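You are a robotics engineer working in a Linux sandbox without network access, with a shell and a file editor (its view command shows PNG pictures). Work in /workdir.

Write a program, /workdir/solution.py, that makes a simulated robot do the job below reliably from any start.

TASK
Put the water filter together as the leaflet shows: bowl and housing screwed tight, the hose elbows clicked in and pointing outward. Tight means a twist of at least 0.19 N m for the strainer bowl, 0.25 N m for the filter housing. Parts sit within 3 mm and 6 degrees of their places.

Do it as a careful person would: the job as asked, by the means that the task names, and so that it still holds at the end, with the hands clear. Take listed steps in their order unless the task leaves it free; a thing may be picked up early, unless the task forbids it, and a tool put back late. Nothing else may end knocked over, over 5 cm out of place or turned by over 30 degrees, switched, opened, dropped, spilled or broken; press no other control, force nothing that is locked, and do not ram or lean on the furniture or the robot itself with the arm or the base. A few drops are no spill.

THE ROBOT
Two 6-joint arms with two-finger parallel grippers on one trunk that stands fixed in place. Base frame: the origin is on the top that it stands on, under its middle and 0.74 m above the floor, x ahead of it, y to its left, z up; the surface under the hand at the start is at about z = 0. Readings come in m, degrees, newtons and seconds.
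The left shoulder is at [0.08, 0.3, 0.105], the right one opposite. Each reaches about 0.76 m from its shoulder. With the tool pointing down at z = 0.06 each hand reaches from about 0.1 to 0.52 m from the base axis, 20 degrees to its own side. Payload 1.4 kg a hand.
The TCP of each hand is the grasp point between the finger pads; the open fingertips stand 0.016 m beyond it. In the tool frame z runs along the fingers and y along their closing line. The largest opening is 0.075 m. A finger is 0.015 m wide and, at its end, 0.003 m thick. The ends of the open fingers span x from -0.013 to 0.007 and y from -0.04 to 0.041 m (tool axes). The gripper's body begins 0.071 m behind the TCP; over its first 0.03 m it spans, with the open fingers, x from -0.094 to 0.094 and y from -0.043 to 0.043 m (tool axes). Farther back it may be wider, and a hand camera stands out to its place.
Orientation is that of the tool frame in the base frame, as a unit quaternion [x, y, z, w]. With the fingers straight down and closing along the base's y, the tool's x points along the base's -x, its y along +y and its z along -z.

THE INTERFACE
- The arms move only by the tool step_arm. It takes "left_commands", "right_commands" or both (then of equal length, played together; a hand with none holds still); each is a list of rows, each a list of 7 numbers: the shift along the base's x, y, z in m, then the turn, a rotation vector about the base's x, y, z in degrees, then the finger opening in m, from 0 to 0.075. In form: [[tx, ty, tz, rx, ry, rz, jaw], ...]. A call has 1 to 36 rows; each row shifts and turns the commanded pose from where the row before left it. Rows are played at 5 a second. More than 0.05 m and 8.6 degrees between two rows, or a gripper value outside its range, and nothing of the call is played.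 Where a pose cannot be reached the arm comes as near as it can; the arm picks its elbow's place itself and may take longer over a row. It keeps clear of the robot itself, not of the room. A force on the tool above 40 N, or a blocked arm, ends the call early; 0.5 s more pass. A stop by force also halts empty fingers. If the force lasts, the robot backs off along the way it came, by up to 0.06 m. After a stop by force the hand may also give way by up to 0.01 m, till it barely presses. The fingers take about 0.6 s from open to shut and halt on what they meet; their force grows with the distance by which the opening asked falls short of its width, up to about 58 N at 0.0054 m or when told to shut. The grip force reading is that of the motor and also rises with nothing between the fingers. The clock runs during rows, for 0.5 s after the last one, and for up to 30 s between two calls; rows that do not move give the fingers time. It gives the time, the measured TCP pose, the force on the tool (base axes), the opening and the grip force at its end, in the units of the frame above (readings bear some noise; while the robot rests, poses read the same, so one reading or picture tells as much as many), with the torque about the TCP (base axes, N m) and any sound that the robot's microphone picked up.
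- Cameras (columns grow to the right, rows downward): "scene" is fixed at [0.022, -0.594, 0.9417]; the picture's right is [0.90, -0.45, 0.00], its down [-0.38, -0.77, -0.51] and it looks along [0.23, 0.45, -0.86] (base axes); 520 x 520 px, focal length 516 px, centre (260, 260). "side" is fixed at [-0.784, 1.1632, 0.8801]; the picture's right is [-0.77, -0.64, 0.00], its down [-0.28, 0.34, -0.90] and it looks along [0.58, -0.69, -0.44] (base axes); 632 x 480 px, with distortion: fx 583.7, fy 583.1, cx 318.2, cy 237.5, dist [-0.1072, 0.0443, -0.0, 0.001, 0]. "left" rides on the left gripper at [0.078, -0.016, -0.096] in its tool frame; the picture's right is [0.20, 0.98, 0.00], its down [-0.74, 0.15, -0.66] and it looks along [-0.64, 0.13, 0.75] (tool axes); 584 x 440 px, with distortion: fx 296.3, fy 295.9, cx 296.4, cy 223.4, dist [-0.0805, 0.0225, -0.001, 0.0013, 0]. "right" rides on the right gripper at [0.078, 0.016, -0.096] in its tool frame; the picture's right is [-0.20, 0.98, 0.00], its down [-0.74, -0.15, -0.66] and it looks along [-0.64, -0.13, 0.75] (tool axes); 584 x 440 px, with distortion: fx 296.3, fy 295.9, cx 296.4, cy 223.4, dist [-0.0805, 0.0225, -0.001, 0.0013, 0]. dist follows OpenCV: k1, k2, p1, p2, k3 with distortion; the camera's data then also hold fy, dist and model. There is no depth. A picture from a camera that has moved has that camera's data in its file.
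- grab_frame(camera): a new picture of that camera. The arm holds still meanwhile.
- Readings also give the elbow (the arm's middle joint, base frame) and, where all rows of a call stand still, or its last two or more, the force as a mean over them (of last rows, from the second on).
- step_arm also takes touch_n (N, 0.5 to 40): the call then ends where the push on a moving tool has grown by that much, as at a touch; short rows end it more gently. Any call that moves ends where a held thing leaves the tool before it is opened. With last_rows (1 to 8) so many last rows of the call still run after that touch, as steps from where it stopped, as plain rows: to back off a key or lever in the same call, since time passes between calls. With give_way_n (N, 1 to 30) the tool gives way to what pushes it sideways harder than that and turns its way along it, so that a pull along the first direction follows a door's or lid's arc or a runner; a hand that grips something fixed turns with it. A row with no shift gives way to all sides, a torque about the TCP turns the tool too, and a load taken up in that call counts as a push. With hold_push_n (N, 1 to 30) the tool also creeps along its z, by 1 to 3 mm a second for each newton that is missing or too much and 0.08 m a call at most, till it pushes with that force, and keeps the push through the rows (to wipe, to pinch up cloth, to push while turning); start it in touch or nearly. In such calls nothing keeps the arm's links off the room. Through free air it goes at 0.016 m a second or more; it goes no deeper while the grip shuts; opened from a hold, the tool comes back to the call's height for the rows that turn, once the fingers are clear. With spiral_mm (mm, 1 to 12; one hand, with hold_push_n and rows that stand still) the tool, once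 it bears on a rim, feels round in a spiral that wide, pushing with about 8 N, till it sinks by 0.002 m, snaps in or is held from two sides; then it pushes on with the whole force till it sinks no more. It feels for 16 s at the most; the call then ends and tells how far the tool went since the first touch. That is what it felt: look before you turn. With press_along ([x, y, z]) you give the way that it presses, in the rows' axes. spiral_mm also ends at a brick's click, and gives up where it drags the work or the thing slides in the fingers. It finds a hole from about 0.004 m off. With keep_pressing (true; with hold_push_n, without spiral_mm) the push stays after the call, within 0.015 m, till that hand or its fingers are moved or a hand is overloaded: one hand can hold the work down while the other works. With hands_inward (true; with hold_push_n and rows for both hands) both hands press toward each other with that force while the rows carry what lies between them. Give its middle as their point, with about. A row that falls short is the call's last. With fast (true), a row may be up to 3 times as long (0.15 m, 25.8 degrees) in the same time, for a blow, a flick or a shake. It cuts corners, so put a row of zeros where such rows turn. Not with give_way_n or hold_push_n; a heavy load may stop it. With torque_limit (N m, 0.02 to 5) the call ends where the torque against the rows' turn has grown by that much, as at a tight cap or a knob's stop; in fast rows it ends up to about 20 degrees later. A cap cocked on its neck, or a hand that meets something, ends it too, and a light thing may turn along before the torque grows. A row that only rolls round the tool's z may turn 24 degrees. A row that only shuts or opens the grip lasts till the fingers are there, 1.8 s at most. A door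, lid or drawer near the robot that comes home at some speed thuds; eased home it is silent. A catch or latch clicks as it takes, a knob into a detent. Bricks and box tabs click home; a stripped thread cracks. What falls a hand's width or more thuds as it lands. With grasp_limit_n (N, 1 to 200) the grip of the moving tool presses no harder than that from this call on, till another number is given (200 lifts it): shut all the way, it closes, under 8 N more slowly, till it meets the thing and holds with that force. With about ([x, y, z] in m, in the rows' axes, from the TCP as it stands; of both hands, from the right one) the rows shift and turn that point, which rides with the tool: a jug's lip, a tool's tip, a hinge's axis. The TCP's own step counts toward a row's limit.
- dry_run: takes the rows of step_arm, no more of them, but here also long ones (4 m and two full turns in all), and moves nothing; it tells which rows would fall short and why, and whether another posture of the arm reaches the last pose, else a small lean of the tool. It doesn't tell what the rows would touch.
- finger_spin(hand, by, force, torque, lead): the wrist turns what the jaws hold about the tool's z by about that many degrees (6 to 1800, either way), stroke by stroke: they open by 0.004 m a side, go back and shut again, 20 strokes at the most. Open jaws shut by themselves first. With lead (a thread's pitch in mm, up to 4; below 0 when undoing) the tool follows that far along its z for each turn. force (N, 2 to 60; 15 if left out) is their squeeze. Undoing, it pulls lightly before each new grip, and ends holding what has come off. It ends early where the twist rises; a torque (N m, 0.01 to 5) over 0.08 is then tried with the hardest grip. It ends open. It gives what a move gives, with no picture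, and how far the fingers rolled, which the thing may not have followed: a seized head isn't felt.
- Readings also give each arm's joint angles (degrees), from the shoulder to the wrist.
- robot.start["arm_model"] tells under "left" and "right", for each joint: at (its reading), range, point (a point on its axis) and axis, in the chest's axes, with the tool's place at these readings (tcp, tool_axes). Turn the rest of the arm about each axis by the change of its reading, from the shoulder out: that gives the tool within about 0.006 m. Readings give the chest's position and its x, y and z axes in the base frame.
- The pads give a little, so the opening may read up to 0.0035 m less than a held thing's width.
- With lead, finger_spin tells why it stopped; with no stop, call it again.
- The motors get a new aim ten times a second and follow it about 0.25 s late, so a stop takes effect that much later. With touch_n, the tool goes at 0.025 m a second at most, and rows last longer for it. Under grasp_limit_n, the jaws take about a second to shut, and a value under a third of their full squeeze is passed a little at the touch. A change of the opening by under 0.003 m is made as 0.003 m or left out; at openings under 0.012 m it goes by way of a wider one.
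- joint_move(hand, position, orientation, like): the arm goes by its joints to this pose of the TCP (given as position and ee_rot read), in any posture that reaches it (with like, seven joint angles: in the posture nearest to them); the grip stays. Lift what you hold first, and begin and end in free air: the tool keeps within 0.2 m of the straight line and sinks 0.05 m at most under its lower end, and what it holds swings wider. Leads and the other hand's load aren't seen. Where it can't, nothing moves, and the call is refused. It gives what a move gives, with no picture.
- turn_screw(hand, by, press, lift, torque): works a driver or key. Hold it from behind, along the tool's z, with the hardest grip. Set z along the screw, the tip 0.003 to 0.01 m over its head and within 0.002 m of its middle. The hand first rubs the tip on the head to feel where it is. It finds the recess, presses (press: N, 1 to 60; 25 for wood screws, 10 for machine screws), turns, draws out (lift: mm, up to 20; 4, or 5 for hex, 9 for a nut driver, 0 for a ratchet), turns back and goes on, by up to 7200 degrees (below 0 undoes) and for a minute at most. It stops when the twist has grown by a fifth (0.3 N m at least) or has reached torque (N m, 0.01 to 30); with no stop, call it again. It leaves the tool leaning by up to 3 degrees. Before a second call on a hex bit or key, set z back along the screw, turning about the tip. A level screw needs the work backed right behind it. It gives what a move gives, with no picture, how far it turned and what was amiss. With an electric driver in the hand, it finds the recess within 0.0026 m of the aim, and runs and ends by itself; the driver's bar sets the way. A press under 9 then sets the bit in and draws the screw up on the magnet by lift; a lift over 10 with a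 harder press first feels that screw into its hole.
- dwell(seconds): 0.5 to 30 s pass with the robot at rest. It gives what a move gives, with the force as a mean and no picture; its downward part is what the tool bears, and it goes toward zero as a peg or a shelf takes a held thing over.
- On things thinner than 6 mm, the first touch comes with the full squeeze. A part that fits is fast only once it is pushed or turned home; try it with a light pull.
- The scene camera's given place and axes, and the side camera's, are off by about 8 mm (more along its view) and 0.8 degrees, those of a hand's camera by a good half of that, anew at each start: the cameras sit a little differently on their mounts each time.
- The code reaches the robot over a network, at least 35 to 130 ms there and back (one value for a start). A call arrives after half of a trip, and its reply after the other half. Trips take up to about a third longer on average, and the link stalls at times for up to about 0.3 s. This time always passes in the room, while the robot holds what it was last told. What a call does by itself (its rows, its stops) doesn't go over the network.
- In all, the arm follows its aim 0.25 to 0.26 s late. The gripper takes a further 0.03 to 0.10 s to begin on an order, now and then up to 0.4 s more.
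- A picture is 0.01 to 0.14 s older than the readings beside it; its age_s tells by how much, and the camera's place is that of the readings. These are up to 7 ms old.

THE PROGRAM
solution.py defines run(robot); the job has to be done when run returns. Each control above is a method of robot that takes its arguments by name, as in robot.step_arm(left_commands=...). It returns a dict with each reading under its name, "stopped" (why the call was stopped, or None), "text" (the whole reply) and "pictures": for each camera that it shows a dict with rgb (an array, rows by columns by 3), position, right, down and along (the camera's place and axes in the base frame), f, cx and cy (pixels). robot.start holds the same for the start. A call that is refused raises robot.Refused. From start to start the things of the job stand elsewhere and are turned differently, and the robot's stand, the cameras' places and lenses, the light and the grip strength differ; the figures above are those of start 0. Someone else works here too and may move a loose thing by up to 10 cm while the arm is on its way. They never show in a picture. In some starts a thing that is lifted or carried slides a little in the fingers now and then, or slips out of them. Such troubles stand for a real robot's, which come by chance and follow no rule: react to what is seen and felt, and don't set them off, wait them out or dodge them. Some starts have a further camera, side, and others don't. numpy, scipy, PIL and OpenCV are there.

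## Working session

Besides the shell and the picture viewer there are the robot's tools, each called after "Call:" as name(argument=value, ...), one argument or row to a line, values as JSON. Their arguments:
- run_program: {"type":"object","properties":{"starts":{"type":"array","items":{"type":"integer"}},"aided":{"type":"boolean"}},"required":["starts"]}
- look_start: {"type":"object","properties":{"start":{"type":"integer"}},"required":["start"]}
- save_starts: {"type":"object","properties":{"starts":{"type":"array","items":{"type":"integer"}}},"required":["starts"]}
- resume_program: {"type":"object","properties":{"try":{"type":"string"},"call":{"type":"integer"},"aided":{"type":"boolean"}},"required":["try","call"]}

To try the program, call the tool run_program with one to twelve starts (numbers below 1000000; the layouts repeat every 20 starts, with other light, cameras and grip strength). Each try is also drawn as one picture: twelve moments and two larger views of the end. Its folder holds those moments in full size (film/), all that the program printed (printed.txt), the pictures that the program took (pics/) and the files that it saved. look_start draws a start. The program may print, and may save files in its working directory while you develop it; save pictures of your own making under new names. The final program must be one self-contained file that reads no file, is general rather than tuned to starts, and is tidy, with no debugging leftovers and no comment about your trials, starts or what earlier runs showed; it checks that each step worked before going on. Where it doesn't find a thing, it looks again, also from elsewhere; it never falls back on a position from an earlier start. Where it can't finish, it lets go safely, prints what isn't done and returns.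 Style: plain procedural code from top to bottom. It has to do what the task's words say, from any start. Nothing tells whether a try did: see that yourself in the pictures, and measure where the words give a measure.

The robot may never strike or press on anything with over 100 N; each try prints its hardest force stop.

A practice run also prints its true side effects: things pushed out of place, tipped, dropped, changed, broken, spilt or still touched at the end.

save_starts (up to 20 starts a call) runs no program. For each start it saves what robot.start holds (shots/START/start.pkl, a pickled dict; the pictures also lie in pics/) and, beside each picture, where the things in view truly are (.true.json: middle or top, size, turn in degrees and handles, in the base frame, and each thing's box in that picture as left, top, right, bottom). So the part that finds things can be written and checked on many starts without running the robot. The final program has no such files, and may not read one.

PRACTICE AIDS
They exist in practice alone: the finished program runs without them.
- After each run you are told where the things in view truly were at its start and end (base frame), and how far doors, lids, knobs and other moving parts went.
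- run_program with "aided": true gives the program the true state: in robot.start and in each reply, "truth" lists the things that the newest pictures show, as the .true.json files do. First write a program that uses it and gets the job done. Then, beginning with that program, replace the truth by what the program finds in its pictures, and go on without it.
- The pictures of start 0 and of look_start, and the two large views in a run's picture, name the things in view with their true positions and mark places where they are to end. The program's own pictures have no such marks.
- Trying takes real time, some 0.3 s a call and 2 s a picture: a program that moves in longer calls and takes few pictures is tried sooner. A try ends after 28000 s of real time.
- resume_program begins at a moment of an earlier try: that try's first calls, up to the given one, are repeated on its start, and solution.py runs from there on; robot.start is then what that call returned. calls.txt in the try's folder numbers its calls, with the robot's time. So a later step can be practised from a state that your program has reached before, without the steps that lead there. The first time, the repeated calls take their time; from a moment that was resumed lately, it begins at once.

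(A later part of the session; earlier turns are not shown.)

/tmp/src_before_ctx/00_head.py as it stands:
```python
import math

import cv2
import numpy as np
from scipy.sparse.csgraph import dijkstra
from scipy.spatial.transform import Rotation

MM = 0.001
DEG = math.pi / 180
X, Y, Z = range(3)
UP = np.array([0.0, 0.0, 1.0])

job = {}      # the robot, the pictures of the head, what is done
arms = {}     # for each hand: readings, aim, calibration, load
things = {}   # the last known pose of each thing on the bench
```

```bash
cd /workdir/dev; wc -l src/*; cat src/80_screw.py
```

```text
    18 src/00_head.py
    87 src/10_geometry.py
    74 src/15_solids.py
    99 src/20_arm.py
   255 src/30_vision.py
    89 src/35_hand.py
   125 src/40_motion.py
   122 src/50_head.py
   150 src/55_parts.py
   127 src/58_space.py
   248 src/60_look.py
   100 src/65_survey.py
   152 src/70_grasp.py
   304 src/75_handle.py
   175 src/80_screw.py
    49 src/85_steps.py
    24 src/90_run.py
  2198 total
# ---------------------------------------------------------------- checking a part on the head

def find_on_head(name, guess):
    """Looks at a part that should be about at this pose on the head; an elbow may be turned any way in its port.
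    Returns how far it is off its seat, or None if it doesn't show there."""
    things[name], views, guesses = guess, [], [guess]
    prior = spread((3 * MM, 3 * MM, 5 * MM), (4 * DEG, 4 * DEG, 15 * DEG), shift(*-MIDDLE[name]))
    if name in ELBOWS:
        prior = spread((0.5 * MM, 0.5 * MM, 4 * MM), (1.5 * DEG, 1.5 * DEG, 15 * DEG), shift(z=-0.012))
        guesses += [shift(z=up) @ guess @ turned(Z, a * DEG) for up in (0, 0.008) for a in range(10, 360, 20)]
    for _ in range(3):
        views += close_views(name)
        sights = [sight_by_head(view, name) for view in views[-4:]]
        for start in guesses:
            share, pose = fit_part(name, start, prior, sights, (12, 8, 5, 3, 2))
            if is_sure(name, share + 0.08):
                things[name] = pose
                return difference(seat_of(name), pose)
    return None


def is_home(name):
    off = find_on_head(name, seat_of(name))
    return off is not None and norm(off[:3]) < 2.5 * MM and norm(off[3:6 if name in ELBOWS else 5]) < 4.5 * DEG


# ---------------------------------------------------------------- screwing

STROKE_STEP = 6 * DEG
TIGHT = {BOWL: 0.19, HOUSING: 0.25}
TWIST_DOUBT = 0.15   # how much of a twist that is read may be the joints' friction, in N m
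MOST_TURNS = 5.5


def longest_run(good):
    """The first index and the length of the longest run of True."""
    edges = np.flatnonzero(np.diff(np.r_[0, good, 0].astype(int))).reshape(-1, 2)
    return max(((a, b - a) for a, b in edges), key=lambda run: run[1], default=(0, 0))


def plan_strokes(name):
    """The hand and grasp that can turn an upright part farthest clockwise, and the tool's poses along that stroke."""
    radius, height = SIZE[name]
    poses = frame(None, things[name][:3, 3]) @ turned(Z, -np.arange(0, 4 * math.pi, STROKE_STEP))
    best = (0, None, None, None)
    for hand in arms:
        for lean in (0, 8, 16, 25, -8, -16, 35):
            grasp = grasp_at(shift(z=height - 0.016), lean, (-0.001, 0.004), 2 * radius, 1)
            ease = np.tile(ease_of(hand, name, grasp, poses[:len(poses) // 2], 0.01), 2)
            first, count = longest_run(ease > 0.45)
            merit = min(count, 24) * (1 - abs(lean) / 70) * ease[first:first + count].sum() / max(count, 1)
            if merit > best[0]:
                first += max(count - 26, 0) // 2
                best = (merit, hand, grasp, poses[first:first + min(count, 26)] @ grasp["pose"])
    require(best[0] > 2, f"no hand can turn the {name}")
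    return best[1:]


def stroke(hand, grasp, tools, force, press):
    """Grips, takes the tool through its poses while it presses down by so much, lets go and
    turns back. Returns the twist that it met at the end; None if the fingers found nothing."""
    arm = arms[hand]
    settle(hand, tools[0], tolerance=1.2 * MM)
    set_jaw(hand, 0.0, grasp_limit_n=force)
    play(hand, list(joints_for(hand, shift(z=-press) @ tools)))
    along = tool_now(hand)[:3, 2]
    twist = min(arm["torque"][2], arm["torque"] @ along / along[2]) if abs(arm["gap"] - grasp["width"]) < 0.005 else None
    set_jaw(hand, grasp["opening"])
    back = joints_for(hand, tools)
    play(hand, list(back[norm(back - arm["aim"]).argmin()::-1]))
    return twist


def feel_top(hand, name):
    """How far above its place the top of a part is that stands below this hand."""
    top = seat_of(name)[2, 3] + SIZE[name][1]
    set_jaw(hand, 0.0, grasp_limit_n=30)
    start = tool_now(hand)

    def height():
        return apply(tool_now(hand), hand_corners(hand, 0.0))[:, 2].min() - top

    glide(hand, shift(z=-height() - 0.006) @ start, step=0.004, touch_n=4)
    felt = height()
    glide(hand, start, step=0.008)
    return felt


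def screw_tight(name):
    """Screws a part on that stands on its thread. The fingers' squeeze limits the twist: they slip, and
    grip a little harder each time. Tells whether the part is tight and home; if not, it is left loose."""
    things[name], job["level"] = at_height(seat_of(name), WAY_DOWN[name][2]), 0.0
    hand, grasp, tools = plan_strokes(name)
    require(come_to(hand, tools[0], grasp["opening"]), f"the hand doesn't get to the {name} to turn it")
    force, turns, tight = 13, 0, False
    if reach_in(hand, tools[0]):
        while turns < MOST_TURNS and not tight:
            twist = stroke(hand, grasp, tools, force, 2.5 * MM)
            if twist is None:
                break
            tight = twist > TIGHT[name] + TWIST_DOUBT
            force = min(force * (1.2 if twist > TWIST_DOUBT else 1), 50)
            turns += (len(tools) - 1) * STROKE_STEP / (2 * math.pi) * (0.3 if twist > TWIST_DOUBT else 1)
    back_off(hand)
    if tight and abs(feel_top(hand, name)) < 2.5 * MM:
        things[name] = seat_of(name)
        return True
    if turns and come_to(hand, tools[-1], grasp["opening"]) and reach_in(hand, tools[-1]):
        for _ in range(int(min(turns + 1, 4) * 2 * math.pi / ((len(tools) - 1) * STROKE_STEP)) + 1):
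            stroke(hand, grasp, tools[::-1], 45, 0.0)
        back_off(hand)
    return False


# ---------------------------------------------------------------- turning an elbow outward and clicking it in

STIFFNESS = np.array([80, 80, 80, 10, 10, 10])   # of the joints, in N m a radian


def plan_twist(name, off):
    """Plans the twists that turn an elbow, which sits in its port and is off by this angle, outward.
    Returns the hand and the grasp for the first of them, and the elbow's turns on its way."""
    holds, best = list(product(arms, upright_grasps() + spout_grasps())), (100, None, None, None)
    cannot_push = np.array([grasp["width"] < 0.015 for _, grasp in holds])
    for way in [off] + [off - math.copysign(2 * math.pi, off)] * bool(abs(off) > 20 * DEG):
        turns = np.linspace(way, 0, int(abs(way) / STROKE_STEP) + 2)
        eases = np.array([grasp["merit"] * ease_of(hand, name, grasp, seat_of(name) @ turned(Z, turns), 0.01) for hand, grasp in holds])
        ahead = np.zeros(len(turns))
        for k in reversed(range(len(turns) - 1)):
            trouble = (np.minimum.accumulate(eases[:, k:], 1)[:, 1:] + 1e-6) ** -0.5 + ahead[k + 1:]
            trouble[:, -1] += 2 * cannot_push
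            ahead[k] = trouble.min()
        hold, steps = np.unravel_index(trouble.argmin(), trouble.shape)
        best = min(best, (ahead[0] + 0.1 * abs(way), *holds[hold], turns[:steps + 2]), key=lambda plan: plan[0])
    require(best[1], f"no hand can turn the {name}")
    return best[1:]


def push(hand, point, forces):
    """Pushes straight down at this point of the tool with each of these forces in turn, till something
    clicks. The aim leads each joint by what its share of the force bends it. Tells whether it clicked."""
    arm, rest = arms[hand], arms[hand]["aim"]
    frames = links(base_of(hand), arm["q"])
    lead = np.array([T[:3, axis] @ np.cross(apply(frames[-1], point) - T[:3, 3], -UP) for T, axis in zip(frames, JOINT_AXIS)])
    for force in forces:
        reply = play(hand, joint_line(hand, arm["aim"], rest + force * lead / STIFFNESS, 0.004, 1.5 * DEG), rest=3)
        clicked = "snap" in reply.get("heard", "") or "click" in reply.get("heard", "")
        if clicked or reply["cut"]:
            break
    play(hand, joint_line(hand, arm["aim"], rest, 0.008, 3 * DEG))
    return clicked


def click_in(name):
    """Turns an elbow that stands in its port outward and pushes it home. Tells whether it is there."""
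    clicked, job["level"] = False, 0.0
    for _ in range(8):
        off = find_on_head(name, shift(z=MM) @ frame(axes(UP, things[name][:3, 0]), seat_of(name)[:3, 3]))
        if off is None:
            return False
        if clicked and norm(off[:3]) < 2.5 * MM and norm(off[3:]) < 3 * DEG:
            return True
        hand, grasp, turns = plan_twist(name, off[5])
        tools = shift(z=off[2]) @ seat_of(name) @ turned(Z, turns) @ grasp["pose"]
        require(come_to(hand, tools[0], grasp["opening"]), f"the hand doesn't get to the {name} to turn it")
        if reach_in(hand, tools[0]) and close_on(hand, name, grasp, 45):
            play(hand, list(joints_for(hand, tools)))
            settle(hand, tools[-1])
            if turns[-1] == 0 and grasp["width"] > 0.015 and not clicked:
                clicked = push(hand, inv(grasp["pose"])[:3, 3], (8, 14, 20, 26, 32))
        let_go(hand, grasp["opening"])
        back_off(hand)
    return False
```

```bash
cd /workdir/dev; cat src/85_steps.py src/90_run.py src/75_handle.py
```

```text
# ---------------------------------------------------------------- the steps of the leaflet

def bring_down(hand, there):
    """Lines the load up over each narrow place and lowers it to where it is to be let go.
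    Tells whether it got there."""
    name = arms[hand]["load"]
    _, _, free, narrows = WAY_DOWN[name]
    for height, room in narrows:
        over = at_height(there, height + HOVER)
        if lower(hand, over) > 0.004 or not line_up(hand, over, room):
            return False
    close = at_height(there, narrows[-1][0] + 2 * MM)
    if lower(hand, close) < 2 * MM:
        settle(hand, tool_for(hand, close), arms[hand]["in hand"][:3, 3])
    left = lower(hand, at_height(there, free - 2 * MM)) - 2 * MM
    for _ in range(2 * (name != RING)):
        if left > 2.5 * MM:
            glide(hand, shift(z=-3 * MM) @ tool_now(hand), step=0.002)
            left = (tool_now(hand) @ arms[hand]["in hand"])[2, 3] - free
    return still_holds(hand) and left < {BOWL: 0.01, HOUSING: 0.004}.get(name, 0.005 if name in ELBOWS else 0.003)


def set_on(name):
    """Fetches a part and leaves it on the head. Tells whether that worked; if not, the part is on the bench."""
    _, _, free, narrows = WAY_DOWN[name]
    lowest, top = free + 0.008 * (name == RING), narrows[0][0] + HOVER + 0.004
    hand, there = fetch(name, at_height(seat_of(name), lowest), top - lowest)
    above = at_height(there, top)
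    for _ in range(3):
        if not carry(hand, above):
            break
        if bring_down(hand, there):
            let_go(hand)
            back_off(hand)
            return True
        if still_holds(hand):
            glide(hand, shift(z=top - (tool_now(hand) @ arms[hand]["in hand"])[2, 3]) @ tool_now(hand), step=0.005)
    set_aside(hand)
    return False


def install(name):
    finish = screw_tight if name in TIGHT else click_in if name in ELBOWS else is_home
    for _ in range(4):
        if set_on(name) and finish(name):
            return
    raise Unfinished(f"the {name} doesn't go into its place")


def withdraw():
    """Puts down what the hands still hold and takes them away from the work."""
    for hand, arm in arms.items():
        try:
            if still_holds(hand):
                set_aside(hand)
            park(hand)
        except (Unfinished, job["robot"].Refused) as trouble:
            print(f"The {hand} hand stays where it is: {trouble}")


def run(robot):
    set_up(robot)
    to_do = list(PARTS)
    try:
        survey()
        while to_do:
            install(to_do[0])
            to_do.pop(0)
    except (Unfinished, robot.Refused) as trouble:
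        print(f"Stopped: {trouble}. Not fitted: {', '.join(to_do)}.")
    withdraw()
    if not to_do:
        print("The filter is put together.")
# ---------------------------------------------------------------- finding a part again

END_ON = {BOWL: 0.52, HOUSING: 0.83}   # cosine between a part's axis and the best line of sight to its ends


def points_on(name):
    return apply(things[name], skin(SOLIDS[name], extent_of(name) / 3))


def close_views(name, count=2):
    """Views of the place where a thing was last seen, from different sides; of the bowl, across its axis."""
    def bonus(hand, q, eyes):
        along = abs(unit(eyes - middle_of(name)) @ things[name][:3, 2])
        return from_another_side(middle_of(name), views, 0.5)(hand, q, eyes) - 0.8 * along * (name == BOWL)

    views = []
    for _ in range(count):
        view = look_at(free_hands(), points_on(name), (0.13, 0.22), (42, 88), without=(name, RING if name == REST else None), bonus=bonus)
        views += [view] if view is not None else []
    return views


def search_for(name):
    """Looks for a part all over the bench, first where it was last seen."""
    last = middle_of(name) if name in things else np.array([0.3, 0, 0])
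    things.pop(name, None)
    for hand in free_hands():
        park(hand)
    job["unknown"], views, found = 0.1, [], False
    for _ in range(2):
        unseen = weights_about(last, 0.2)
        while not found and cover(unseen, views, 2):
            share, pose, _ = find_in(name, views[-2:], views)
            found = is_sure(name, share + 0.08)
    job["unknown"] = 0.0
    require(found, f"the {name} was not found")
    things[name] = pose


def reversed_pose(name, pose):
    return pose @ shift(z=SIZE[name][1]) @ turned(Y, math.pi)


def end_vote(name, view):
    """Above zero if a view along the bowl or the housing agrees with its pose about which end is open.
    The housing's bore is darker than its rim. From the clear bowl's open end the rim shows as a
    band with less blue; from its other end the opening is a pale disc."""
    camera, middle = camera_of(view), middle_of(name)
    along = unit(camera[:3, 3] - middle) @ things[name][:3, 2]
    near = frame(axes(-np.sign(along) * things[name][:3, 2], camera[:3, 3] - middle), middle) @ shift(z=-MIDDLE[name][2])

    def tint(points):
        uv = pixels(view, apply(inv(camera) @ near, np.array(points) * MM))
        free = ~lookup(view["mask"], uv, True)
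        return np.median([lookup(plane, uv[free], 0) for plane in colours(view)], 1) if free.mean() > 0.5 else np.full(3, np.nan)

    if name == HOUSING:
        light, _, blue = tint(circle(0, 0, 0, 26, BLUE)[:, :3]) - tint(circle(0, 0, 0, 16, BLUE)[:, :3])
        votes = np.clip([(light + blue - 0.22) / 0.1], -3, 3)
    else:
        blue = np.array([tint([[r * math.cos(a), r * math.sin(a), 0] for a in np.linspace(-1, 1, 23)])[2] for r in range(12, 30)])
        band = np.max([min(blue[k - 6:k].max(), blue[k:k + 7].max()) - blue[k] for k in range(6, 12)])
        patch = [(k, y) for k in np.linspace(0, 1, 5) for y in range(-9, 10, 2)]
        _, red, blue = tint([[14 * k - 10, y, 58] for k, y in patch]) - tint([[-20, y, 42 + 7 * k] for k, y in patch])
        votes = np.clip([(band - 0.065) / 0.03, (blue - red + 0.19) / 0.05], -1.5, 1.5)
    return -np.sign(along) * np.nansum(votes) * (abs(abs(along) - END_ON[name]) < 0.17)


def find_open_end(name, views):
    """Turns a hollow part's pose the right way round. Adds the views that it takes."""
    def bonus(hand, q, eyes):
        return (from_another_side(middle_of(name), views, 0.3)(hand, q, eyes)
                - 2 * abs(abs(unit(eyes - middle_of(name)) @ things[name][:3, 2]) - END_ON[name]))

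    for attempt in range(5):
        view = look_at(free_hands(), points_on(name), (0.13, 0.2), (32, 70), bonus=bonus, without=(name,))
        views += [view] if view is not None else []
        things[name] = fit_thing(name, things[name], views, (5, 3, 2))[1]
        vote = sum(end_vote(name, view) for view in views)
        if attempt and abs(vote) > 3.5:
            break
    if vote < 0:
        things[name] = fit_thing(name, reversed_pose(name, things[name]), views, (5, 3, 2))[1]


def locate(name):
    """Finds where a loose part lies now. Returns the close views that show it there."""
    for _ in range(4):
        if name in things:
            views = close_views(name)
            share, pose = fit_thing(name, things[name], views)
            if is_sure(name, share) and len(views) > 1 and is_plausible(name, pose, views):
                things[name] = pose
                return views
            share, pose, count = find_in(name, views, views)
            if is_sure(name, share + 0.08):
                things[name] = pose
                continue
        search_for(name)
    raise Unfinished(f"the {name} can't be made out")


# ---------------------------------------------------------------- taking and leaving a part

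def still_holds(hand):
    arm = arms[hand]
    return arm["load"] is not None and -0.007 < arm["gap"] - arm["grasp"]["width"] < 0.004


def let_go(hand, opening=None):
    """Opens the hand; its load stays where it is."""
    arm = arms[hand]
    solids_of()
    arm["load"] = None
    set_jaw(hand, arm["grasp"]["opening"] if opening is None else opening)


def back_off(hand):
    glide(hand, tool_now(hand) @ shift(z=-BACK_OFF), step=0.01)


def centred(in_hand, grasp):
    """A part's pose in the hand after the closing fingers have squared and centred it."""
    contact = in_hand @ grasp["pose"]
    squared = rotm(np.cross(contact[:3, 1], [0, 1, 0])) @ contact[:3, :3]
    return frame(squared, contact[:3, 3] * [1, 0, 1]) @ inv(grasp["pose"])


def close_on(hand, name, grasp, force):
    arm = arms[hand]
    set_jaw(hand, 0.0, grasp_limit_n=force)
    play(hand, [arm["aim"]])
    arm.update(load=name, grasp=grasp)
    arm["in hand"] = arm["as grasped"] = centred(inv(tool_now(hand)) @ things[name], grasp)
    return still_holds(hand)


def come_to(hand, tool, opening):
    """Brings the open hand in front of where it is to grasp."""
    park(OTHER[hand])
    before = tool @ shift(z=-BACK_OFF)
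    return go(hand, joints_for(hand, before), opening) and settle(hand, before, tolerance=1.5 * MM) < 0.005


def reach_in(hand, tool):
    reply = glide(hand, tool, step=0.008, touch_n=10)
    return (not reply["cut"] or norm(tool_now(hand)[:3, 3] - tool[:3, 3]) < 0.004) and settle(hand, tool, tolerance=0.7 * MM) < 0.004


def pick(name, plan, views):
    """Takes the part up as planned. Tells whether it is in the hand."""
    hand, grasp = plan["hand"], plan["grasp"]
    if not come_to(hand, plan["here"] @ grasp["pose"], grasp["opening"]):
        return False
    view = snap(hand)
    share, _ = fit_thing(name, plan["here"], [view], (6, 4, 2), view)
    _, pose = fit_thing(name, plan["here"], views + [view], (6, 4, 3, 2), view)
    if not is_sure(name, share + 0.2) or norm(apply(pose, MIDDLE[name]) - middle_of(name)) > 0.008:
        return False
    things[name] = pose
    tool = pose @ grasp["pose"]
    below = lowest_of(name, pose).clip(-0.005, 0.002) + MM - apply(tool, hand_corners(hand, grasp["opening"]))[:, 2].min()
    if reach_in(hand, shift(z=max(below, 0)) @ tool) and close_on(hand, name, grasp, GRIP_FORCE[name]):
        glide(hand, shift(z=lift_for(name)) @ tool_now(hand), step=0.01)
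        if still_holds(hand):
            return True
    set_jaw(hand, grasp["opening"])
    arms[hand]["load"] = None
    back_off(hand)
    return False


def sight_by_head(view, name):
    """Like sight_of, with the camera's pose made more exact by the head's edges in the picture."""
    camera, screens = camera_of(view), screens_in(view, (name,))
    pose, _, share, count = fit_pose(things["head"], spread(0.8 * MM, 0.15 * DEG, inv(camera) @ things["head"]), head_outline,
                                     [(view, camera, screens_in(view, ("head",)), 0)], (4, 2, 2))
    return (view, things["head"] @ inv(pose) @ camera, screens, 0.2) if share > 0.6 and count > 30 else (view, camera, screens, 1.0)


def measure_load(hand, views):
    """Finds how the part sits in the hand: about as it was grasped, unless it has plainly
    slid or swung since. Tells whether the views show it there."""
    arm = arms[hand]
    name, tool = arm["load"], tool_now(hand)
    sights = [sight_by_head(view, name) for view in views]

    def fit(slide, swing, reaches):
        spin = 6 * DEG if name in ELBOWS and arm["grasp"]["width"] < 0.03 else max(DEG, swing / 3)
        prior = spread((slide, 0.6 * MM, slide), (max(DEG, swing / 4), swing, spin), arm["as grasped"])
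        return fit_part(name, tool @ arm["as grasped"], prior, sights, reaches)

    share, pose = fit(1.5 * MM, 2 * DEG, (6, 4, 2, 2))
    for reaches in ((12, 8, 5, 3, 2), (24, 18, 12, 8, 5, 3, 2)):
        if len(views) > 1 and not is_sure(name, share - 0.05):
            slid = fit(reaches[0] * 0.4 * MM, reaches[0] * 0.7 * DEG, reaches)
            if slid[0] > share + 0.1 and is_sure(name, slid[0] + 0.1):
                share, pose = slid
                arm["as grasped"] = inv(tool) @ pose
    if is_sure(name, share + 0.2):
        arm["in hand"] = inv(tool) @ pose
    return is_sure(name, share + 0.2)


def tool_for(hand, pose):
    """The tool's pose that brings its load to this pose."""
    return pose @ inv(arms[hand]["in hand"])


def watch(hand, height):
    """Sets the other hand's camera to see the lower end of this hand's load, and what is below it."""
    name, eye = arms[hand]["load"], (tool_now(hand) @ mount_of(hand))[:3, 3]
    solids_of()
    foot = things[name][:3, 3]
    points = np.vstack([circle(0, 0, z, extent_of(name) / 3, LIGHT, 8)[:, :3] for z in (-0.01, 0.005, height)]) + foot

    def across(hand, q, eyes):
        return 0.5 * abs(np.cross(unit((eyes - foot) * [1, 1, 0]), unit((eye - foot) * [1, 1, 0]))[:, 2])

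    return look_at([OTHER[hand]], points, (0.13, 0.24), (12, 50), bonus=across, without=(name, "head", GAUZE, CARTRIDGE))


def line_up(hand, pose, tolerance):
    """Brings the held part to this pose, checked by both cameras. Tells whether it is there.
    The clear bowl doesn't show against the head: it goes by its grasp."""
    arm, watched, off = arms[hand], False, math.inf
    for attempt in range(5):
        if attempt:
            glide(hand, tool_for(hand, pose), step=0.008)
        settle(hand, tool_for(hand, pose), arm["in hand"][:3, 3], tolerance / 2)
        if arm["load"] != BOWL:
            side = snap(OTHER[hand]) if watched else watch(hand, 0.03)
            watched = side is not None
            if not still_holds(hand) or not measure_load(hand, [snap(hand)] + [side] * watched):
                off = math.inf
                break
        off = difference(pose, tool_now(hand) @ arm["in hand"])
        off = max(norm(off[:2]), 0.03 * norm(off[3:5]))
        if off < tolerance * (0.8 + 0.2 * attempt):
            break
    park(OTHER[hand])
    return still_holds(hand) and off < 3 * MM


def carry(hand, pose):
    """Carries the load to this pose by a clear way."""
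    return go(hand, joints_for(hand, tool_for(hand, pose))) and still_holds(hand)


def lower(hand, pose, force=4):
    """Lowers the load toward this pose till it touches. Returns how far above the pose it is."""
    glide(hand, tool_for(hand, pose), step=0.004, touch_n=force)
    return (tool_now(hand) @ arms[hand]["in hand"])[2, 3] - pose[2, 3]


def put_down(hand, pose=None):
    """Sets the load down on the bench at this pose, or else right below; looks for one that has slipped out."""
    name = arms[hand]["load"]
    if pose is not None and still_holds(hand) and carry(hand, shift(z=0.025) @ pose):
        settle(hand, tool_for(hand, shift(z=0.025) @ pose), tolerance=MM)
    if still_holds(hand):
        now = tool_now(hand) @ arms[hand]["in hand"]
        lower(hand, shift(z=-0.008 - lowest_of(name, now)) @ now, 3)
        let_go(hand)
        back_off(hand)
    else:
        let_go(hand)
        search_for(name)


def set_aside(hand):
    """Puts the load down at a free spot: lying if its open end has to be told again,
    and just as it is held if there is no better way."""
    arm = arms[hand]
    name, best = arm["load"], (0, None)
    held = tool_now(hand) @ arm["in hand"]
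    held = shift(*-apply(held, MIDDLE[name])[:2], -lowest_of(name, held)) @ held
    ways = [(1 if (rest[2, 2] > 0.9) != (name in END_ON) else 0.3, poses) for rest, poses in resting_poses(name)]
    ways.append((0.05, frame(None, free_spots(name))[:, None] @ turned(Z, np.radians(np.arange(0, 360, 30))) @ held))
    for worth, poses in ways:
        ease = worth * ease_of(hand, name, dict(arm["grasp"], pose=inv(arm["in hand"])), poses, 0.04)
        best = max(best, (ease.max(), poses.reshape(-1, 4, 4)[ease.argmax()]), key=lambda option: option[0])
    put_down(hand, best[1])


def fetch(name, target, rise):
    """Gets a part into a hand that can take it to the target. Returns the hand, and the
    target as that hand can reach it."""
    known_end = False
    for _ in range(8):
        before = things.get(name)
        views = locate(name)
        known_end = known_end and angle(before[:3, 2], things[name][:3, 2]) < 30 * DEG
        if name in END_ON and not known_end and (name == HOUSING or abs(things[name][2, 2]) < 0.5):
            find_open_end(name, views)
        plan = plan_for(name, target, rise)
        known_end = pick(name, plan, views)
        if known_end and plan["relay"]:
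            put_down(plan["hand"], plan["there"])
        elif known_end:
            return plan["hand"], plan["there"]
    raise Unfinished(f"the {name} could not be picked up")
```

```bash
cd /workdir/dev; cat src/00_head.py src/10_geometry.py src/15_solids.py src/20_arm.py src/35_hand.py src/40_motion.py
```

```text
import math
from itertools import product

import cv2
import numpy as np
from scipy.sparse.csgraph import dijkstra
from scipy.spatial.transform import Rotation

MM = 0.001
DEG = math.pi / 180
X, Y, Z = range(3)
UP = np.array([0.0, 0.0, 1.0])

job = {}      # the robot, the pictures of the head, what is done
arms = {}     # for each hand: readings, aim, calibration, load
things = {}   # the last known pose of each thing on the bench


# ---------------------------------------------------------------- geometry

def turned(axis, a):
    """The pose, or array of poses, turned by a about one of the axes."""
    T = np.zeros(np.shape(a) + (4, 4))
    u, v = (axis + 1) % 3, (axis + 2) % 3
    T[..., u, u] = T[..., v, v] = np.cos(a)
    T[..., v, u], T[..., u, v] = np.sin(a), -np.sin(a)
    T[..., axis, axis] = T[..., 3, 3] = 1
    return T


def rotm(v):
    return cv2.Rodrigues(np.array(v, float))[0]


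def rotvec(R):
    v = 0.5 * np.array([R[2, 1] - R[1, 2], R[0, 2] - R[2, 0], R[1, 0] - R[0, 1]])
    s, c = math.sqrt(v @ v), 0.5 * (R[0, 0] + R[1, 1] + R[2, 2] - 1)
    if c < -0.99:
        return Rotation.from_matrix(R).as_rotvec()
    return v * (math.atan2(s, c) / s) if s > 1e-12 else v


def frame(R=None, p=(0, 0, 0)):
    """The pose, or array of poses, with this rotation and place."""
    R = np.eye(3) if R is None else R
    T = np.zeros(np.broadcast_shapes(R.shape[:-2], np.shape(p)[:-1]) + (4, 4))
    T[..., :3, :3], T[..., :3, 3], T[..., 3, 3] = R, p, 1
    return T


def shift(x=0.0, y=0.0, z=0.0):
    return frame(None, (x, y, z))


def inv(T):
    return np.linalg.inv(T)


def apply(T, points):
    if T.ndim > 2:
        return np.asarray(points) @ T[..., :3, :3].swapaxes(-1, -2) + T[..., None, :3, 3]
    return np.asarray(points) @ T[:3, :3].T + T[:3, 3]


def small(x):
    """The pose of a shift x[:3] and a rotation vector x[3:]."""
    return frame(rotm(x[3:6]), x[:3])


def difference(A, B):
    """Shift and rotation vector from pose A to pose B, in A's axes."""
    D = inv(A) @ B
    return np.r_[D[:3, 3], rotvec(D[:3, :3])]


def norm(v):
    return np.linalg.norm(v, axis=-1)


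def unit(v):
    v = np.asarray(v, float)
    return v / np.maximum(norm(v), 1e-12)[..., None]


def angle(u, v):
    return math.acos(np.clip(unit(u) @ unit(v), -1, 1))


def wrap(a):
    return (a + math.pi) % (2 * math.pi) - math.pi


def axes(z, x):
    """The rotation with this z axis whose x axis is nearest to x."""
    z = unit(z)
    y = unit(np.cross(z, x) + 1e-7 * np.cross(z, [0.8, 0.48, 0.36]))
    return np.stack(np.broadcast_arrays(np.cross(y, z), y, z), -1)


def between(A, B, k):
    """The pose a fraction k of the straight way from A to B."""
    turn = rotm(k * rotvec(B[:3, :3] @ A[:3, :3].T))
    return frame(turn @ A[:3, :3], A[:3, 3] + k * (B[:3, 3] - A[:3, 3]))


# ---------------------------------------------------------------- solids
# A solid is (is it round?, pose, half sizes): a box, or a cylinder along its z.

def tube(radius, low, high, x=0.0, y=0.0):
    return True, shift(x, y, (low + high) / 2), np.array([radius, radius, (high - low) / 2])


def rod(start, end, radius):
    start, end = np.array(start, float), np.array(end, float)
    return True, frame(axes(end - start, UP), (start + end) / 2), np.array([radius, radius, norm(end - start) / 2])


def box(low, high):
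    low, high = np.array(low, float), np.array(high, float)
    return False, frame(None, (low + high) / 2), (high - low) / 2


def placed(T, solids):
    return [(is_round, T @ pose, half) for is_round, pose, half in solids]


def hidden(points, eye, solids, pad=0.0):
    """Which points lie behind or in one of the solids, seen from the eye (or eyes)."""
    result = np.zeros(np.broadcast_shapes(np.shape(points), np.shape(eye))[:-1], bool)
    for is_round, pose, half in solids:
        back, half = inv(pose), half + pad
        p = apply(back, points)
        d = apply(back, eye) - p + 1e-12
        a, b = (-half - p) / d, (half - p) / d
        enter, leave = np.minimum(a, b), np.maximum(a, b)
        if is_round:
            A, B = (d[..., :2] ** 2).sum(-1), (p[..., :2] * d[..., :2]).sum(-1)
            root = np.sqrt(np.maximum(B * B - A * ((p[..., :2] ** 2).sum(-1) - half[0] ** 2), 0))
            enter[..., 0], leave[..., 0] = (-B - root) / A, (-B + root) / A
        result |= np.maximum(enter.max(-1), 0) < np.minimum(leave.min(-1), 1)
    return result


def outside(points, is_round, half):
    """How far points, given in a solid's axes, are outside of it."""
    d = abs(points) - half
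    d[..., 0] = np.where(is_round, np.hypot(points[..., 0], points[..., 1]) - half[..., 0], d[..., 0])
    d[..., 1] = np.where(is_round, -1, d[..., 1])
    return norm(np.maximum(d, 0)) + np.minimum(d.max(-1), 0)


def skin(solids, spacing):
    """Points all over the solids' surfaces."""
    points = []
    for is_round, pose, half in solids:
        counts = np.ceil(2 * half / spacing).astype(int) + 1 + 2 * is_round * np.array([1, 1, 0])
        grid = np.stack(np.meshgrid(*(np.linspace(-1, 1, n) for n in counts)), -1).reshape(-1, 3)
        grid = grid[abs(grid).max(1) > 0.999]
        if is_round:
            grid[:, :2] = unit(grid[:, :2]) * abs(grid[:, :2]).max(1)[:, None]
        points.append(apply(pose, grid * half))
    return np.vstack(points)


def nearness(poses, points, solids, cap=0.04):
    """For each pose of a cloud of points, its distance from the solids, up to cap."""
    is_round, backs, halves = (np.array(x) for x in zip(*[(r, inv(pose), half) for r, pose, half in solids]))
    middle = (points.max(0) + points.min(0)) / 2
    centres = np.einsum("sij,nj->nsi", backs[:, :3], poses @ np.r_[middle, 1])
    near = np.argwhere(outside(centres, is_round, halves) - norm(points - middle).max() < cap)
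    result = np.full(len(poses), cap)
    for k in range(0, len(near), 2000):
        n, s = near[k:k + 2000].T
        T = (backs[s] @ poses[n]).astype(np.float32)
        local = points.astype(np.float32) @ T[:, :3, :3].transpose(0, 2, 1) + T[:, None, :3, 3]
        np.minimum.at(result, n, outside(local, is_round[s, None], halves[s, None].astype(np.float32)).min(1))
    return result


# ---------------------------------------------------------------- the arms
# Joints: base yaw, shoulder, elbow, wrist pitch, wrist yaw, roll; all zero
# with the upper arm upright and the tool pointing down.

SIDE = {"left": 1, "right": -1}
OTHER = {"left": "right", "right": "left"}
LOW = np.radians([-140, -85, -66, -178, -75, -118])
HIGH = np.radians([140, 115, 85, -2, 75, 118])
JOINT_AXIS = (Z, Y, Y, Y, X, Z)
LINK = np.array([[0, 0, 0], [0.02, 0, 0.105], [0, 0, 0.264], [0.245, 0, 0.06], [0, 0, -0.074], [0, 0, 0]])
FLANGE = frame(np.diag([-1.0, 1, -1]), (-0.044, 0, -0.1663))
OPEN = 0.075

# What the readings don't tell: the base's pose, the joints' zero, their sag
# under weight, their play, and the camera's place on the hand.
BASE, ZERO, SAG, PLAY, MOUNT = (slice(k, k + 6) for k in range(0, 30, 6))
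ERROR_USUAL = np.r_[0, 0, -2 * MM, np.radians([0, -0.7, 0, 0, 0.4, 0, 0, 0, 0]),
                    np.radians([0, 0.03, 0.04, 0.28, 0.7, 0, -0.11, 0, 0, 0, -0.01, -0.03]), np.zeros(6)]
ERROR_SPREAD = np.r_[[2.5 * MM] * 3, np.radians([0.4, 0.6, 0.5, 1, 1, 1, 2.2, 2.5, 3]),
                     np.radians([1e-3, 0.03, 0.06, 0.2, 0.4, 1e-3, 0.04, 0.02, 0.02, 0.02, 0.04, 0.04]),
                     [4.5 * MM] * 3, [0.45 * DEG] * 3]


def base_of(hand):
    return shift(0.06, 0.3 * SIDE[hand], 0)


def links(base, q):
    """The frames of the six joints and the tool, for any array of joint angles."""
    q = np.asarray(q, float)
    T, frames = base, []
    for j, axis in enumerate(JOINT_AXIS):
        step = turned(axis, q[..., j])
        step[..., :3, 3] = LINK[j]
        T = T @ step
        frames.append(T)
    return frames + [T @ FLANGE]


def solve_joints(base, tool):
    """Joint angles for any array of tool poses; NaN where out of reach."""
    T = inv(base) @ tool @ inv(FLANGE)
    x, y, z = T[..., 0, 3], T[..., 1, 3], T[..., 2, 3]
    yaw = np.arctan2(y, x)
    c, s = np.cos(yaw)[..., None], np.sin(yaw)[..., None]
    out, across = c * T[..., 0, :3] + s * T[..., 1, :3], c * T[..., 1, :3] - s * T[..., 0, :3]
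    pitch = np.arctan2(out[..., 2], T[..., 2, 2])
    u = np.hypot(x, y) - LINK[1, 0] - LINK[4, 2] * np.sin(pitch)
    v = z - LINK[1, 2] - LINK[4, 2] * np.cos(pitch)
    upper, fore = LINK[2, 2], norm(LINK[3])
    cosine = (u * u + v * v - upper ** 2 - fore ** 2) / (2 * upper * fore)
    bend = np.arccos(np.where(abs(cosine) < 1, cosine, np.nan))
    shoulder = np.arctan2(u, v) - np.arctan2(fore * np.sin(bend), upper + fore * cosine)
    elbow = bend - math.atan2(LINK[3, 0], LINK[3, 2])
    return np.stack([yaw, shoulder, elbow, pitch - shoulder - elbow, -np.arcsin(np.clip(across[..., 2], -1, 1)),
                     np.arctan2(across[..., 0], across[..., 1])], -1)


def joint_margin(q):
    """How far the nearest joint is from its end; negative beyond it or out of reach."""
    return np.nan_to_num(np.minimum(q - LOW, HIGH - q), nan=-1.0).min(-1)


def weight_torques(q):
    """Roughly what the arm's own weight asks of each joint, in N m."""
    upper, fore, pitch = q[..., 1], q[..., 1] + q[..., 2], q[..., 1] + q[..., 2] + q[..., 3]
    wrist = -np.sin(pitch) * (1.1 + 0.62 * np.cos(q[..., 4]))
    elbow = wrist + 5.3 * np.cos(fore) + 1.5 * np.sin(fore)
    none = np.zeros_like(pitch)
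    return np.stack([none, elbow + 8.4 * np.sin(upper) - 6, elbow - 6, wrist,
                     -0.62 * np.cos(pitch) * np.sin(q[..., 4]), none], -1)


def true_links(hand, q, drift, error):
    """The true frames of an arm whose motors read q and last moved the way of drift."""
    return links(base_of(hand) @ small(error[BASE]),
                 q + error[ZERO] + error[SAG] * weight_torques(q) + error[PLAY] * drift)


def joints_for(hand, tool, drift=0.0):
    """The motor readings at which the tool truly has this pose."""
    error = arms[hand]["error"]
    q = solve_joints(base_of(hand) @ small(error[BASE]), tool) - error[ZERO]
    return q - error[SAG] * weight_torques(q) - error[PLAY] * drift


def tool_at(hand, q):
    return true_links(hand, q, 0.0, arms[hand]["error"])[-1]


def tool_now(hand):
    arm = arms[hand]
    return true_links(hand, arm["q"], arm["drift"], arm["error"])[-1]


def mount_of(hand):
    return arms[hand]["mount"] @ small(arms[hand]["error"][MOUNT])


# ---------------------------------------------------------------- the robot's shape

# Sections through a finger: z, its back and front x, its inner and outer y from the pad.
FINGER = np.array([[16, -4, 5.5, 0, 2], [6, -13, 7, 0, 3.3], [-12, -30, 7.5, 0.8, 6], [-37, -53, 7.5, 1.8, 17],
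                   [-50, -93, 8, 2.5, 25], [-71, -94, 8, 2.5, 26]]) * MM
GRIPPER = [box((-0.094, -0.043, -0.09), (0.008, 0.043, -0.071)), box((-0.094, -0.035, -0.104), (-0.012, 0.035, -0.09))]
LIMBS = {1: [rod((0, 0, 0), (0, 0, 0.264), 0.03), rod((0, -0.04, 0), (0, 0.04, 0), 0.036)],
         2: [rod((0.03, 0, 0.06), (0.245, 0, 0.06), 0.03), rod((0, -0.04, 0), (0, 0.04, 0), 0.036),
             rod((0, 0, 0), (0.05, 0, 0.06), 0.04)],
         3: [rod((0, -0.038, 0), (0, 0.038, 0), 0.032), rod((0.03, 0, -0.068), (0.093, 0, -0.068), 0.035)],
         4: [tube(0.031, -0.07, 0.035)]}
LIMB_POINTS = {k: skin(solids, 0.02) for k, solids in LIMBS.items()}
UPPER_ARM_POINTS = LIMB_POINTS[1][LIMB_POINTS[1][:, 2] > 0.08]
GRIPPER_POINTS = skin(GRIPPER, 0.015)
PEDESTAL = [tube(0.045, 0, 0.085), box((-0.036, -0.1, -0.02), (0.036, 0.1, 0.012))]
MAST = [tube(0.058, 0, 0.075, 0.005), rod((0.005, 0, 0.05), (-0.17, 0, 0.62), 0.032)]


def finger_corners(side, gap):
    """The four corners of each section of one finger, in the tool's axes."""
    return np.array([[[x, side * (gap / 2 + y), z] for x in (back, front) for y in (inner, outer)]
                     for z, back, front, inner, outer in FINGER])


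def finger_skin():
    """Points all over a shut finger, closest together at its tip."""
    points = []
    for z in np.array([16, 12, 6, 0, -6, -12, -20, -28, -37, -43, -50, -60, -71]) * MM:
        back, front, inner, outer = (np.interp(-z, -FINGER[:, 0], FINGER[:, k]) for k in range(1, 5))
        for x in np.linspace(back, front, int((front - back) / (0.006 if z > -0.015 else 0.011)) + 2):
            points += [[x, y, z] for y in (inner, outer)]
    return np.array(points)


FINGER_POINTS = finger_skin()


def finger_points(side, gap):
    return (FINGER_POINTS + [0, gap / 2, 0]) * [1, side, 1]


def camera_solids(hand):
    y = -0.017 * SIDE[hand]
    return [box((0.07, y - 0.015, -0.125), (0.1, y + 0.015, -0.091)), rod((-0.015, y / 3, -0.117), (0.08, y, -0.113), 0.007)]


def hand_corners(hand, gap):
    return np.vstack([finger_corners(side, gap).reshape(-1, 3) for side in (-1, 1)] + [skin(camera_solids(hand)[:1], 1)])


def hand_solids(hand, gap):
    """The gripper with its fingers and camera, roughly, in the tool's axes."""
    solids = GRIPPER + camera_solids(hand)
    for side in (-1, 1):
        corners = finger_corners(side, gap)
        solids += [box(corners[k:k + 2].min((0, 1)), corners[k:k + 2].max((0, 1))) for k in range(len(corners) - 1)]
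    return solids


def limb_solids(hand):
    arm = arms[hand]
    frames = true_links(hand, arm["q"], arm["drift"], arm["error"])
    return [solid for k in LIMBS for solid in placed(frames[k], LIMBS[k])]


def arm_solids(hand):
    return limb_solids(hand) + placed(tool_now(hand), hand_solids(hand, arms[hand]["gap"]))


def fixed_solids():
    return MAST + [solid for hand in arms for solid in placed(base_of(hand), PEDESTAL)]


def hand_mask(view, margin=4):
    """The pixels that the camera's own hand covers, and the picture's rim."""
    mask = np.zeros(view["border"].shape, np.uint8)
    back = inv(mount_of(view["hand"]))
    pieces = []
    for side in (-1, 1):
        corners = finger_corners(side, view["gap"])
        pieces += [corners[k:k + 2].reshape(-1, 3) for k in range(len(corners) - 1)]
    half = max(view["gap"] / 2 + 0.027, 0.05)
    for y in np.linspace(-half, half, 5)[:-1]:
        pieces.append(np.array([[x, y + dy, z] for x in (-0.094, 0.006) for dy in (0, half / 2) for z in (-0.069, -0.1)]))
    for piece in pieces:
        cv2.fillConvexPoly(mask, cv2.convexHull(np.rint(pixels(view, apply(back, piece))).astype(np.int32)), 1)
    return (cv2.dilate(mask, cv2.getStructuringElement(cv2.MORPH_ELLIPSE, (2 * margin + 1,) * 2)) > 0) | view["border"]


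# ---------------------------------------------------------------- talking to the robot

def take_readings(reply):
    for hand, arm in arms.items():
        s, j = SIDE[hand], reply[hand + "_joint angles"]
        q = np.radians([-s * j[0], j[1], j[3] - 90, j[4] - 90, s * (j[5] - 90), s * j[6]])
        read = frame(links(base_of(hand), q)[-1][:3, :3], reply[hand + "_position"])
        refined = solve_joints(base_of(hand), read)
        arm["q"] = refined if np.all(abs(refined - q) < DEG) else q
        arm["gap"] = reply[hand + "_finger_gap"]
        arm["force"] = np.array(reply.get(hand + "_mean force", reply[hand + "_force"]))
        arm["torque"] = np.array(reply[hand + "_ft_torque"])
    return reply


def set_up(robot):
    job.clear()
    things.clear()
    job.update(robot=robot, sightings=[], done=[], unknown=0.1, level=0.0, random=np.random.default_rng(0))
    for hand in SIDE:
        arms[hand] = dict(drift=np.zeros(6), error=ERROR_USUAL, jaw=OPEN, load=None)
    take_readings(robot.start)
    for hand, arm in arms.items():
        picture = robot.start["pictures"][hand]
        camera = frame(axes(picture["along"], picture["right"]), picture["position"])
        arm["mount"] = inv(links(base_of(hand), arm["q"])[-1]) @ camera
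        arm["aim"] = arm["q"]
        arm["lens"] = lens_of(picture)


def lens_of(picture):
    border = np.ones(picture["rgb"].shape[:2], bool)
    border[4:-4, 4:-4] = False
    return dict(f=picture["f"], fy=picture.get("fy", picture["f"]), cx=picture["cx"], cy=picture["cy"],
                dist=np.array(picture.get("dist", np.zeros(5)), float), border=border)


def snap(hand):
    """A new view from this hand's camera."""
    arm = arms[hand]
    picture = job["robot"].grab_frame(camera=hand)["pictures"][hand]
    view = dict(arm["lens"], rgb=np.ascontiguousarray(picture["rgb"][..., :3], np.uint8), hand=hand,
                q=arm["q"], drift=arm["drift"], gap=arm["gap"],
                robot=fixed_solids() + limb_solids(hand) + arm_solids(OTHER[hand]))
    view["mask"] = hand_mask(view)
    return view


def rows_for(hand, path):
    poses = links(base_of(hand), np.array([arms[hand]["aim"], *path]))[-1]
    return [[*map(float, B[:3, 3] - A[:3, 3]), *map(float, np.degrees(rotvec(B[:3, :3] @ A[:3, :3].T))),
             float(arms[hand]["jaw"])] for A, B in zip(poses, poses[1:])]


def play(hand, path, rest=2, **options):
    """Sends the arm through these joint angles. Returns the last reply; its "cut"
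    tells whether the move ended early."""
    arm = arms[hand]
    path = list(path) + [path[-1]] * rest
    while True:
        part, path = path[:36], path[36:]
        reply = take_readings(job["robot"].step_arm(**{hand + "_commands": rows_for(hand, part)}, **options))
        reply["cut"] = bool(reply["stopped"]) or "out of reach" in reply["text"]
        for q in [arm["q"]] if reply["cut"] else part:
            arm["drift"] = np.clip(arm["drift"] + (q - arm["aim"]) / (0.4 * DEG), -1, 1)
            arm["aim"] = q
        if reply["cut"] or not path:
            return reply


def mend_aim(hand):
    """In free air the joints trail their aim by their friction only: any more is a shift of the robot's own aim."""
    arm = arms[hand]
    arm["aim"] = arm["q"] + np.clip(arm["aim"] - arm["q"], -0.4 * DEG, 0.4 * DEG)


def joint_line(hand, start, goal, step=0.03, turn=7 * DEG):
    """Rows of joint angles from start to goal that ease in and out."""
    count = 1
    while True:
        k = np.linspace(0, 1, count + 1)
        path = start + (goal - start) * (0.5 * k + 0.25 * (1 - np.cos(math.pi * k)))[:, None]
        poses = links(base_of(hand), path)[-1]
        cosines = (np.einsum("nij,nij->n", poses[1:, :3, :3], poses[:-1, :3, :3]) - 1) / 2
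        over = max(norm(np.diff(poses[:, :3, 3], axis=0)).max() / step, math.acos(min(cosines.min(), 1)) / turn)
        if over <= 1:
            return list(path[1:])
        count = max(count + 1, int(count * over))


def glide(hand, goal, step=0.015, **options):
    """Moves the tool straight to this pose, as far as the arm reaches."""
    arm, start = arms[hand], tool_now(hand)
    way = difference(start, goal)
    count = int(max(norm(way[:3]) / step, norm(way[3:]) / (5 * DEG))) + 1
    q = joints_for(hand, np.array([between(start, goal, k / count) for k in range(count + 1)]))
    path = q[1:] - q[0] + arm["aim"]
    reachable = np.logical_and.accumulate(joint_margin(path) > 0)
    reply = play(hand, list(path[reachable]) or [arm["aim"]], **options)
    reply["cut"] |= not reachable.all()
    return reply


def settle(hand, goal, point=(0, 0, 0), tolerance=0.5 * MM):
    """Nudges the aim until the soft joints have brought this point of the tool to
    where the goal has it. Returns how far it is still off."""
    arm = arms[hand]
    for attempt in range(9):
        now = tool_now(hand)
        off = norm(apply(now, point) - apply(goal, point)) + 0.03 * norm(difference(now, goal)[3:])
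        missing = joints_for(hand, goal, arm["drift"]) - arm["q"]
        if off < tolerance or attempt == 8 or norm(arm["force"]) > 6 or joint_margin(arm["aim"] + missing) < 0:
            if off < 0.003:
                mend_aim(hand)
            return off
        drift, q = arm["drift"], arm["q"]
        play(hand, joint_line(hand, arm["aim"], arm["aim"] + missing), rest=1)
        arm["drift"] = np.clip(drift + (arm["q"] - q) / (0.11 * DEG), -1, 1)


def set_jaw(hand, gap, **options):
    arms[hand]["jaw"] = min(max(gap, 0.0), OPEN)
    return play(hand, [arms[hand]["aim"]], rest=3, **options)
```

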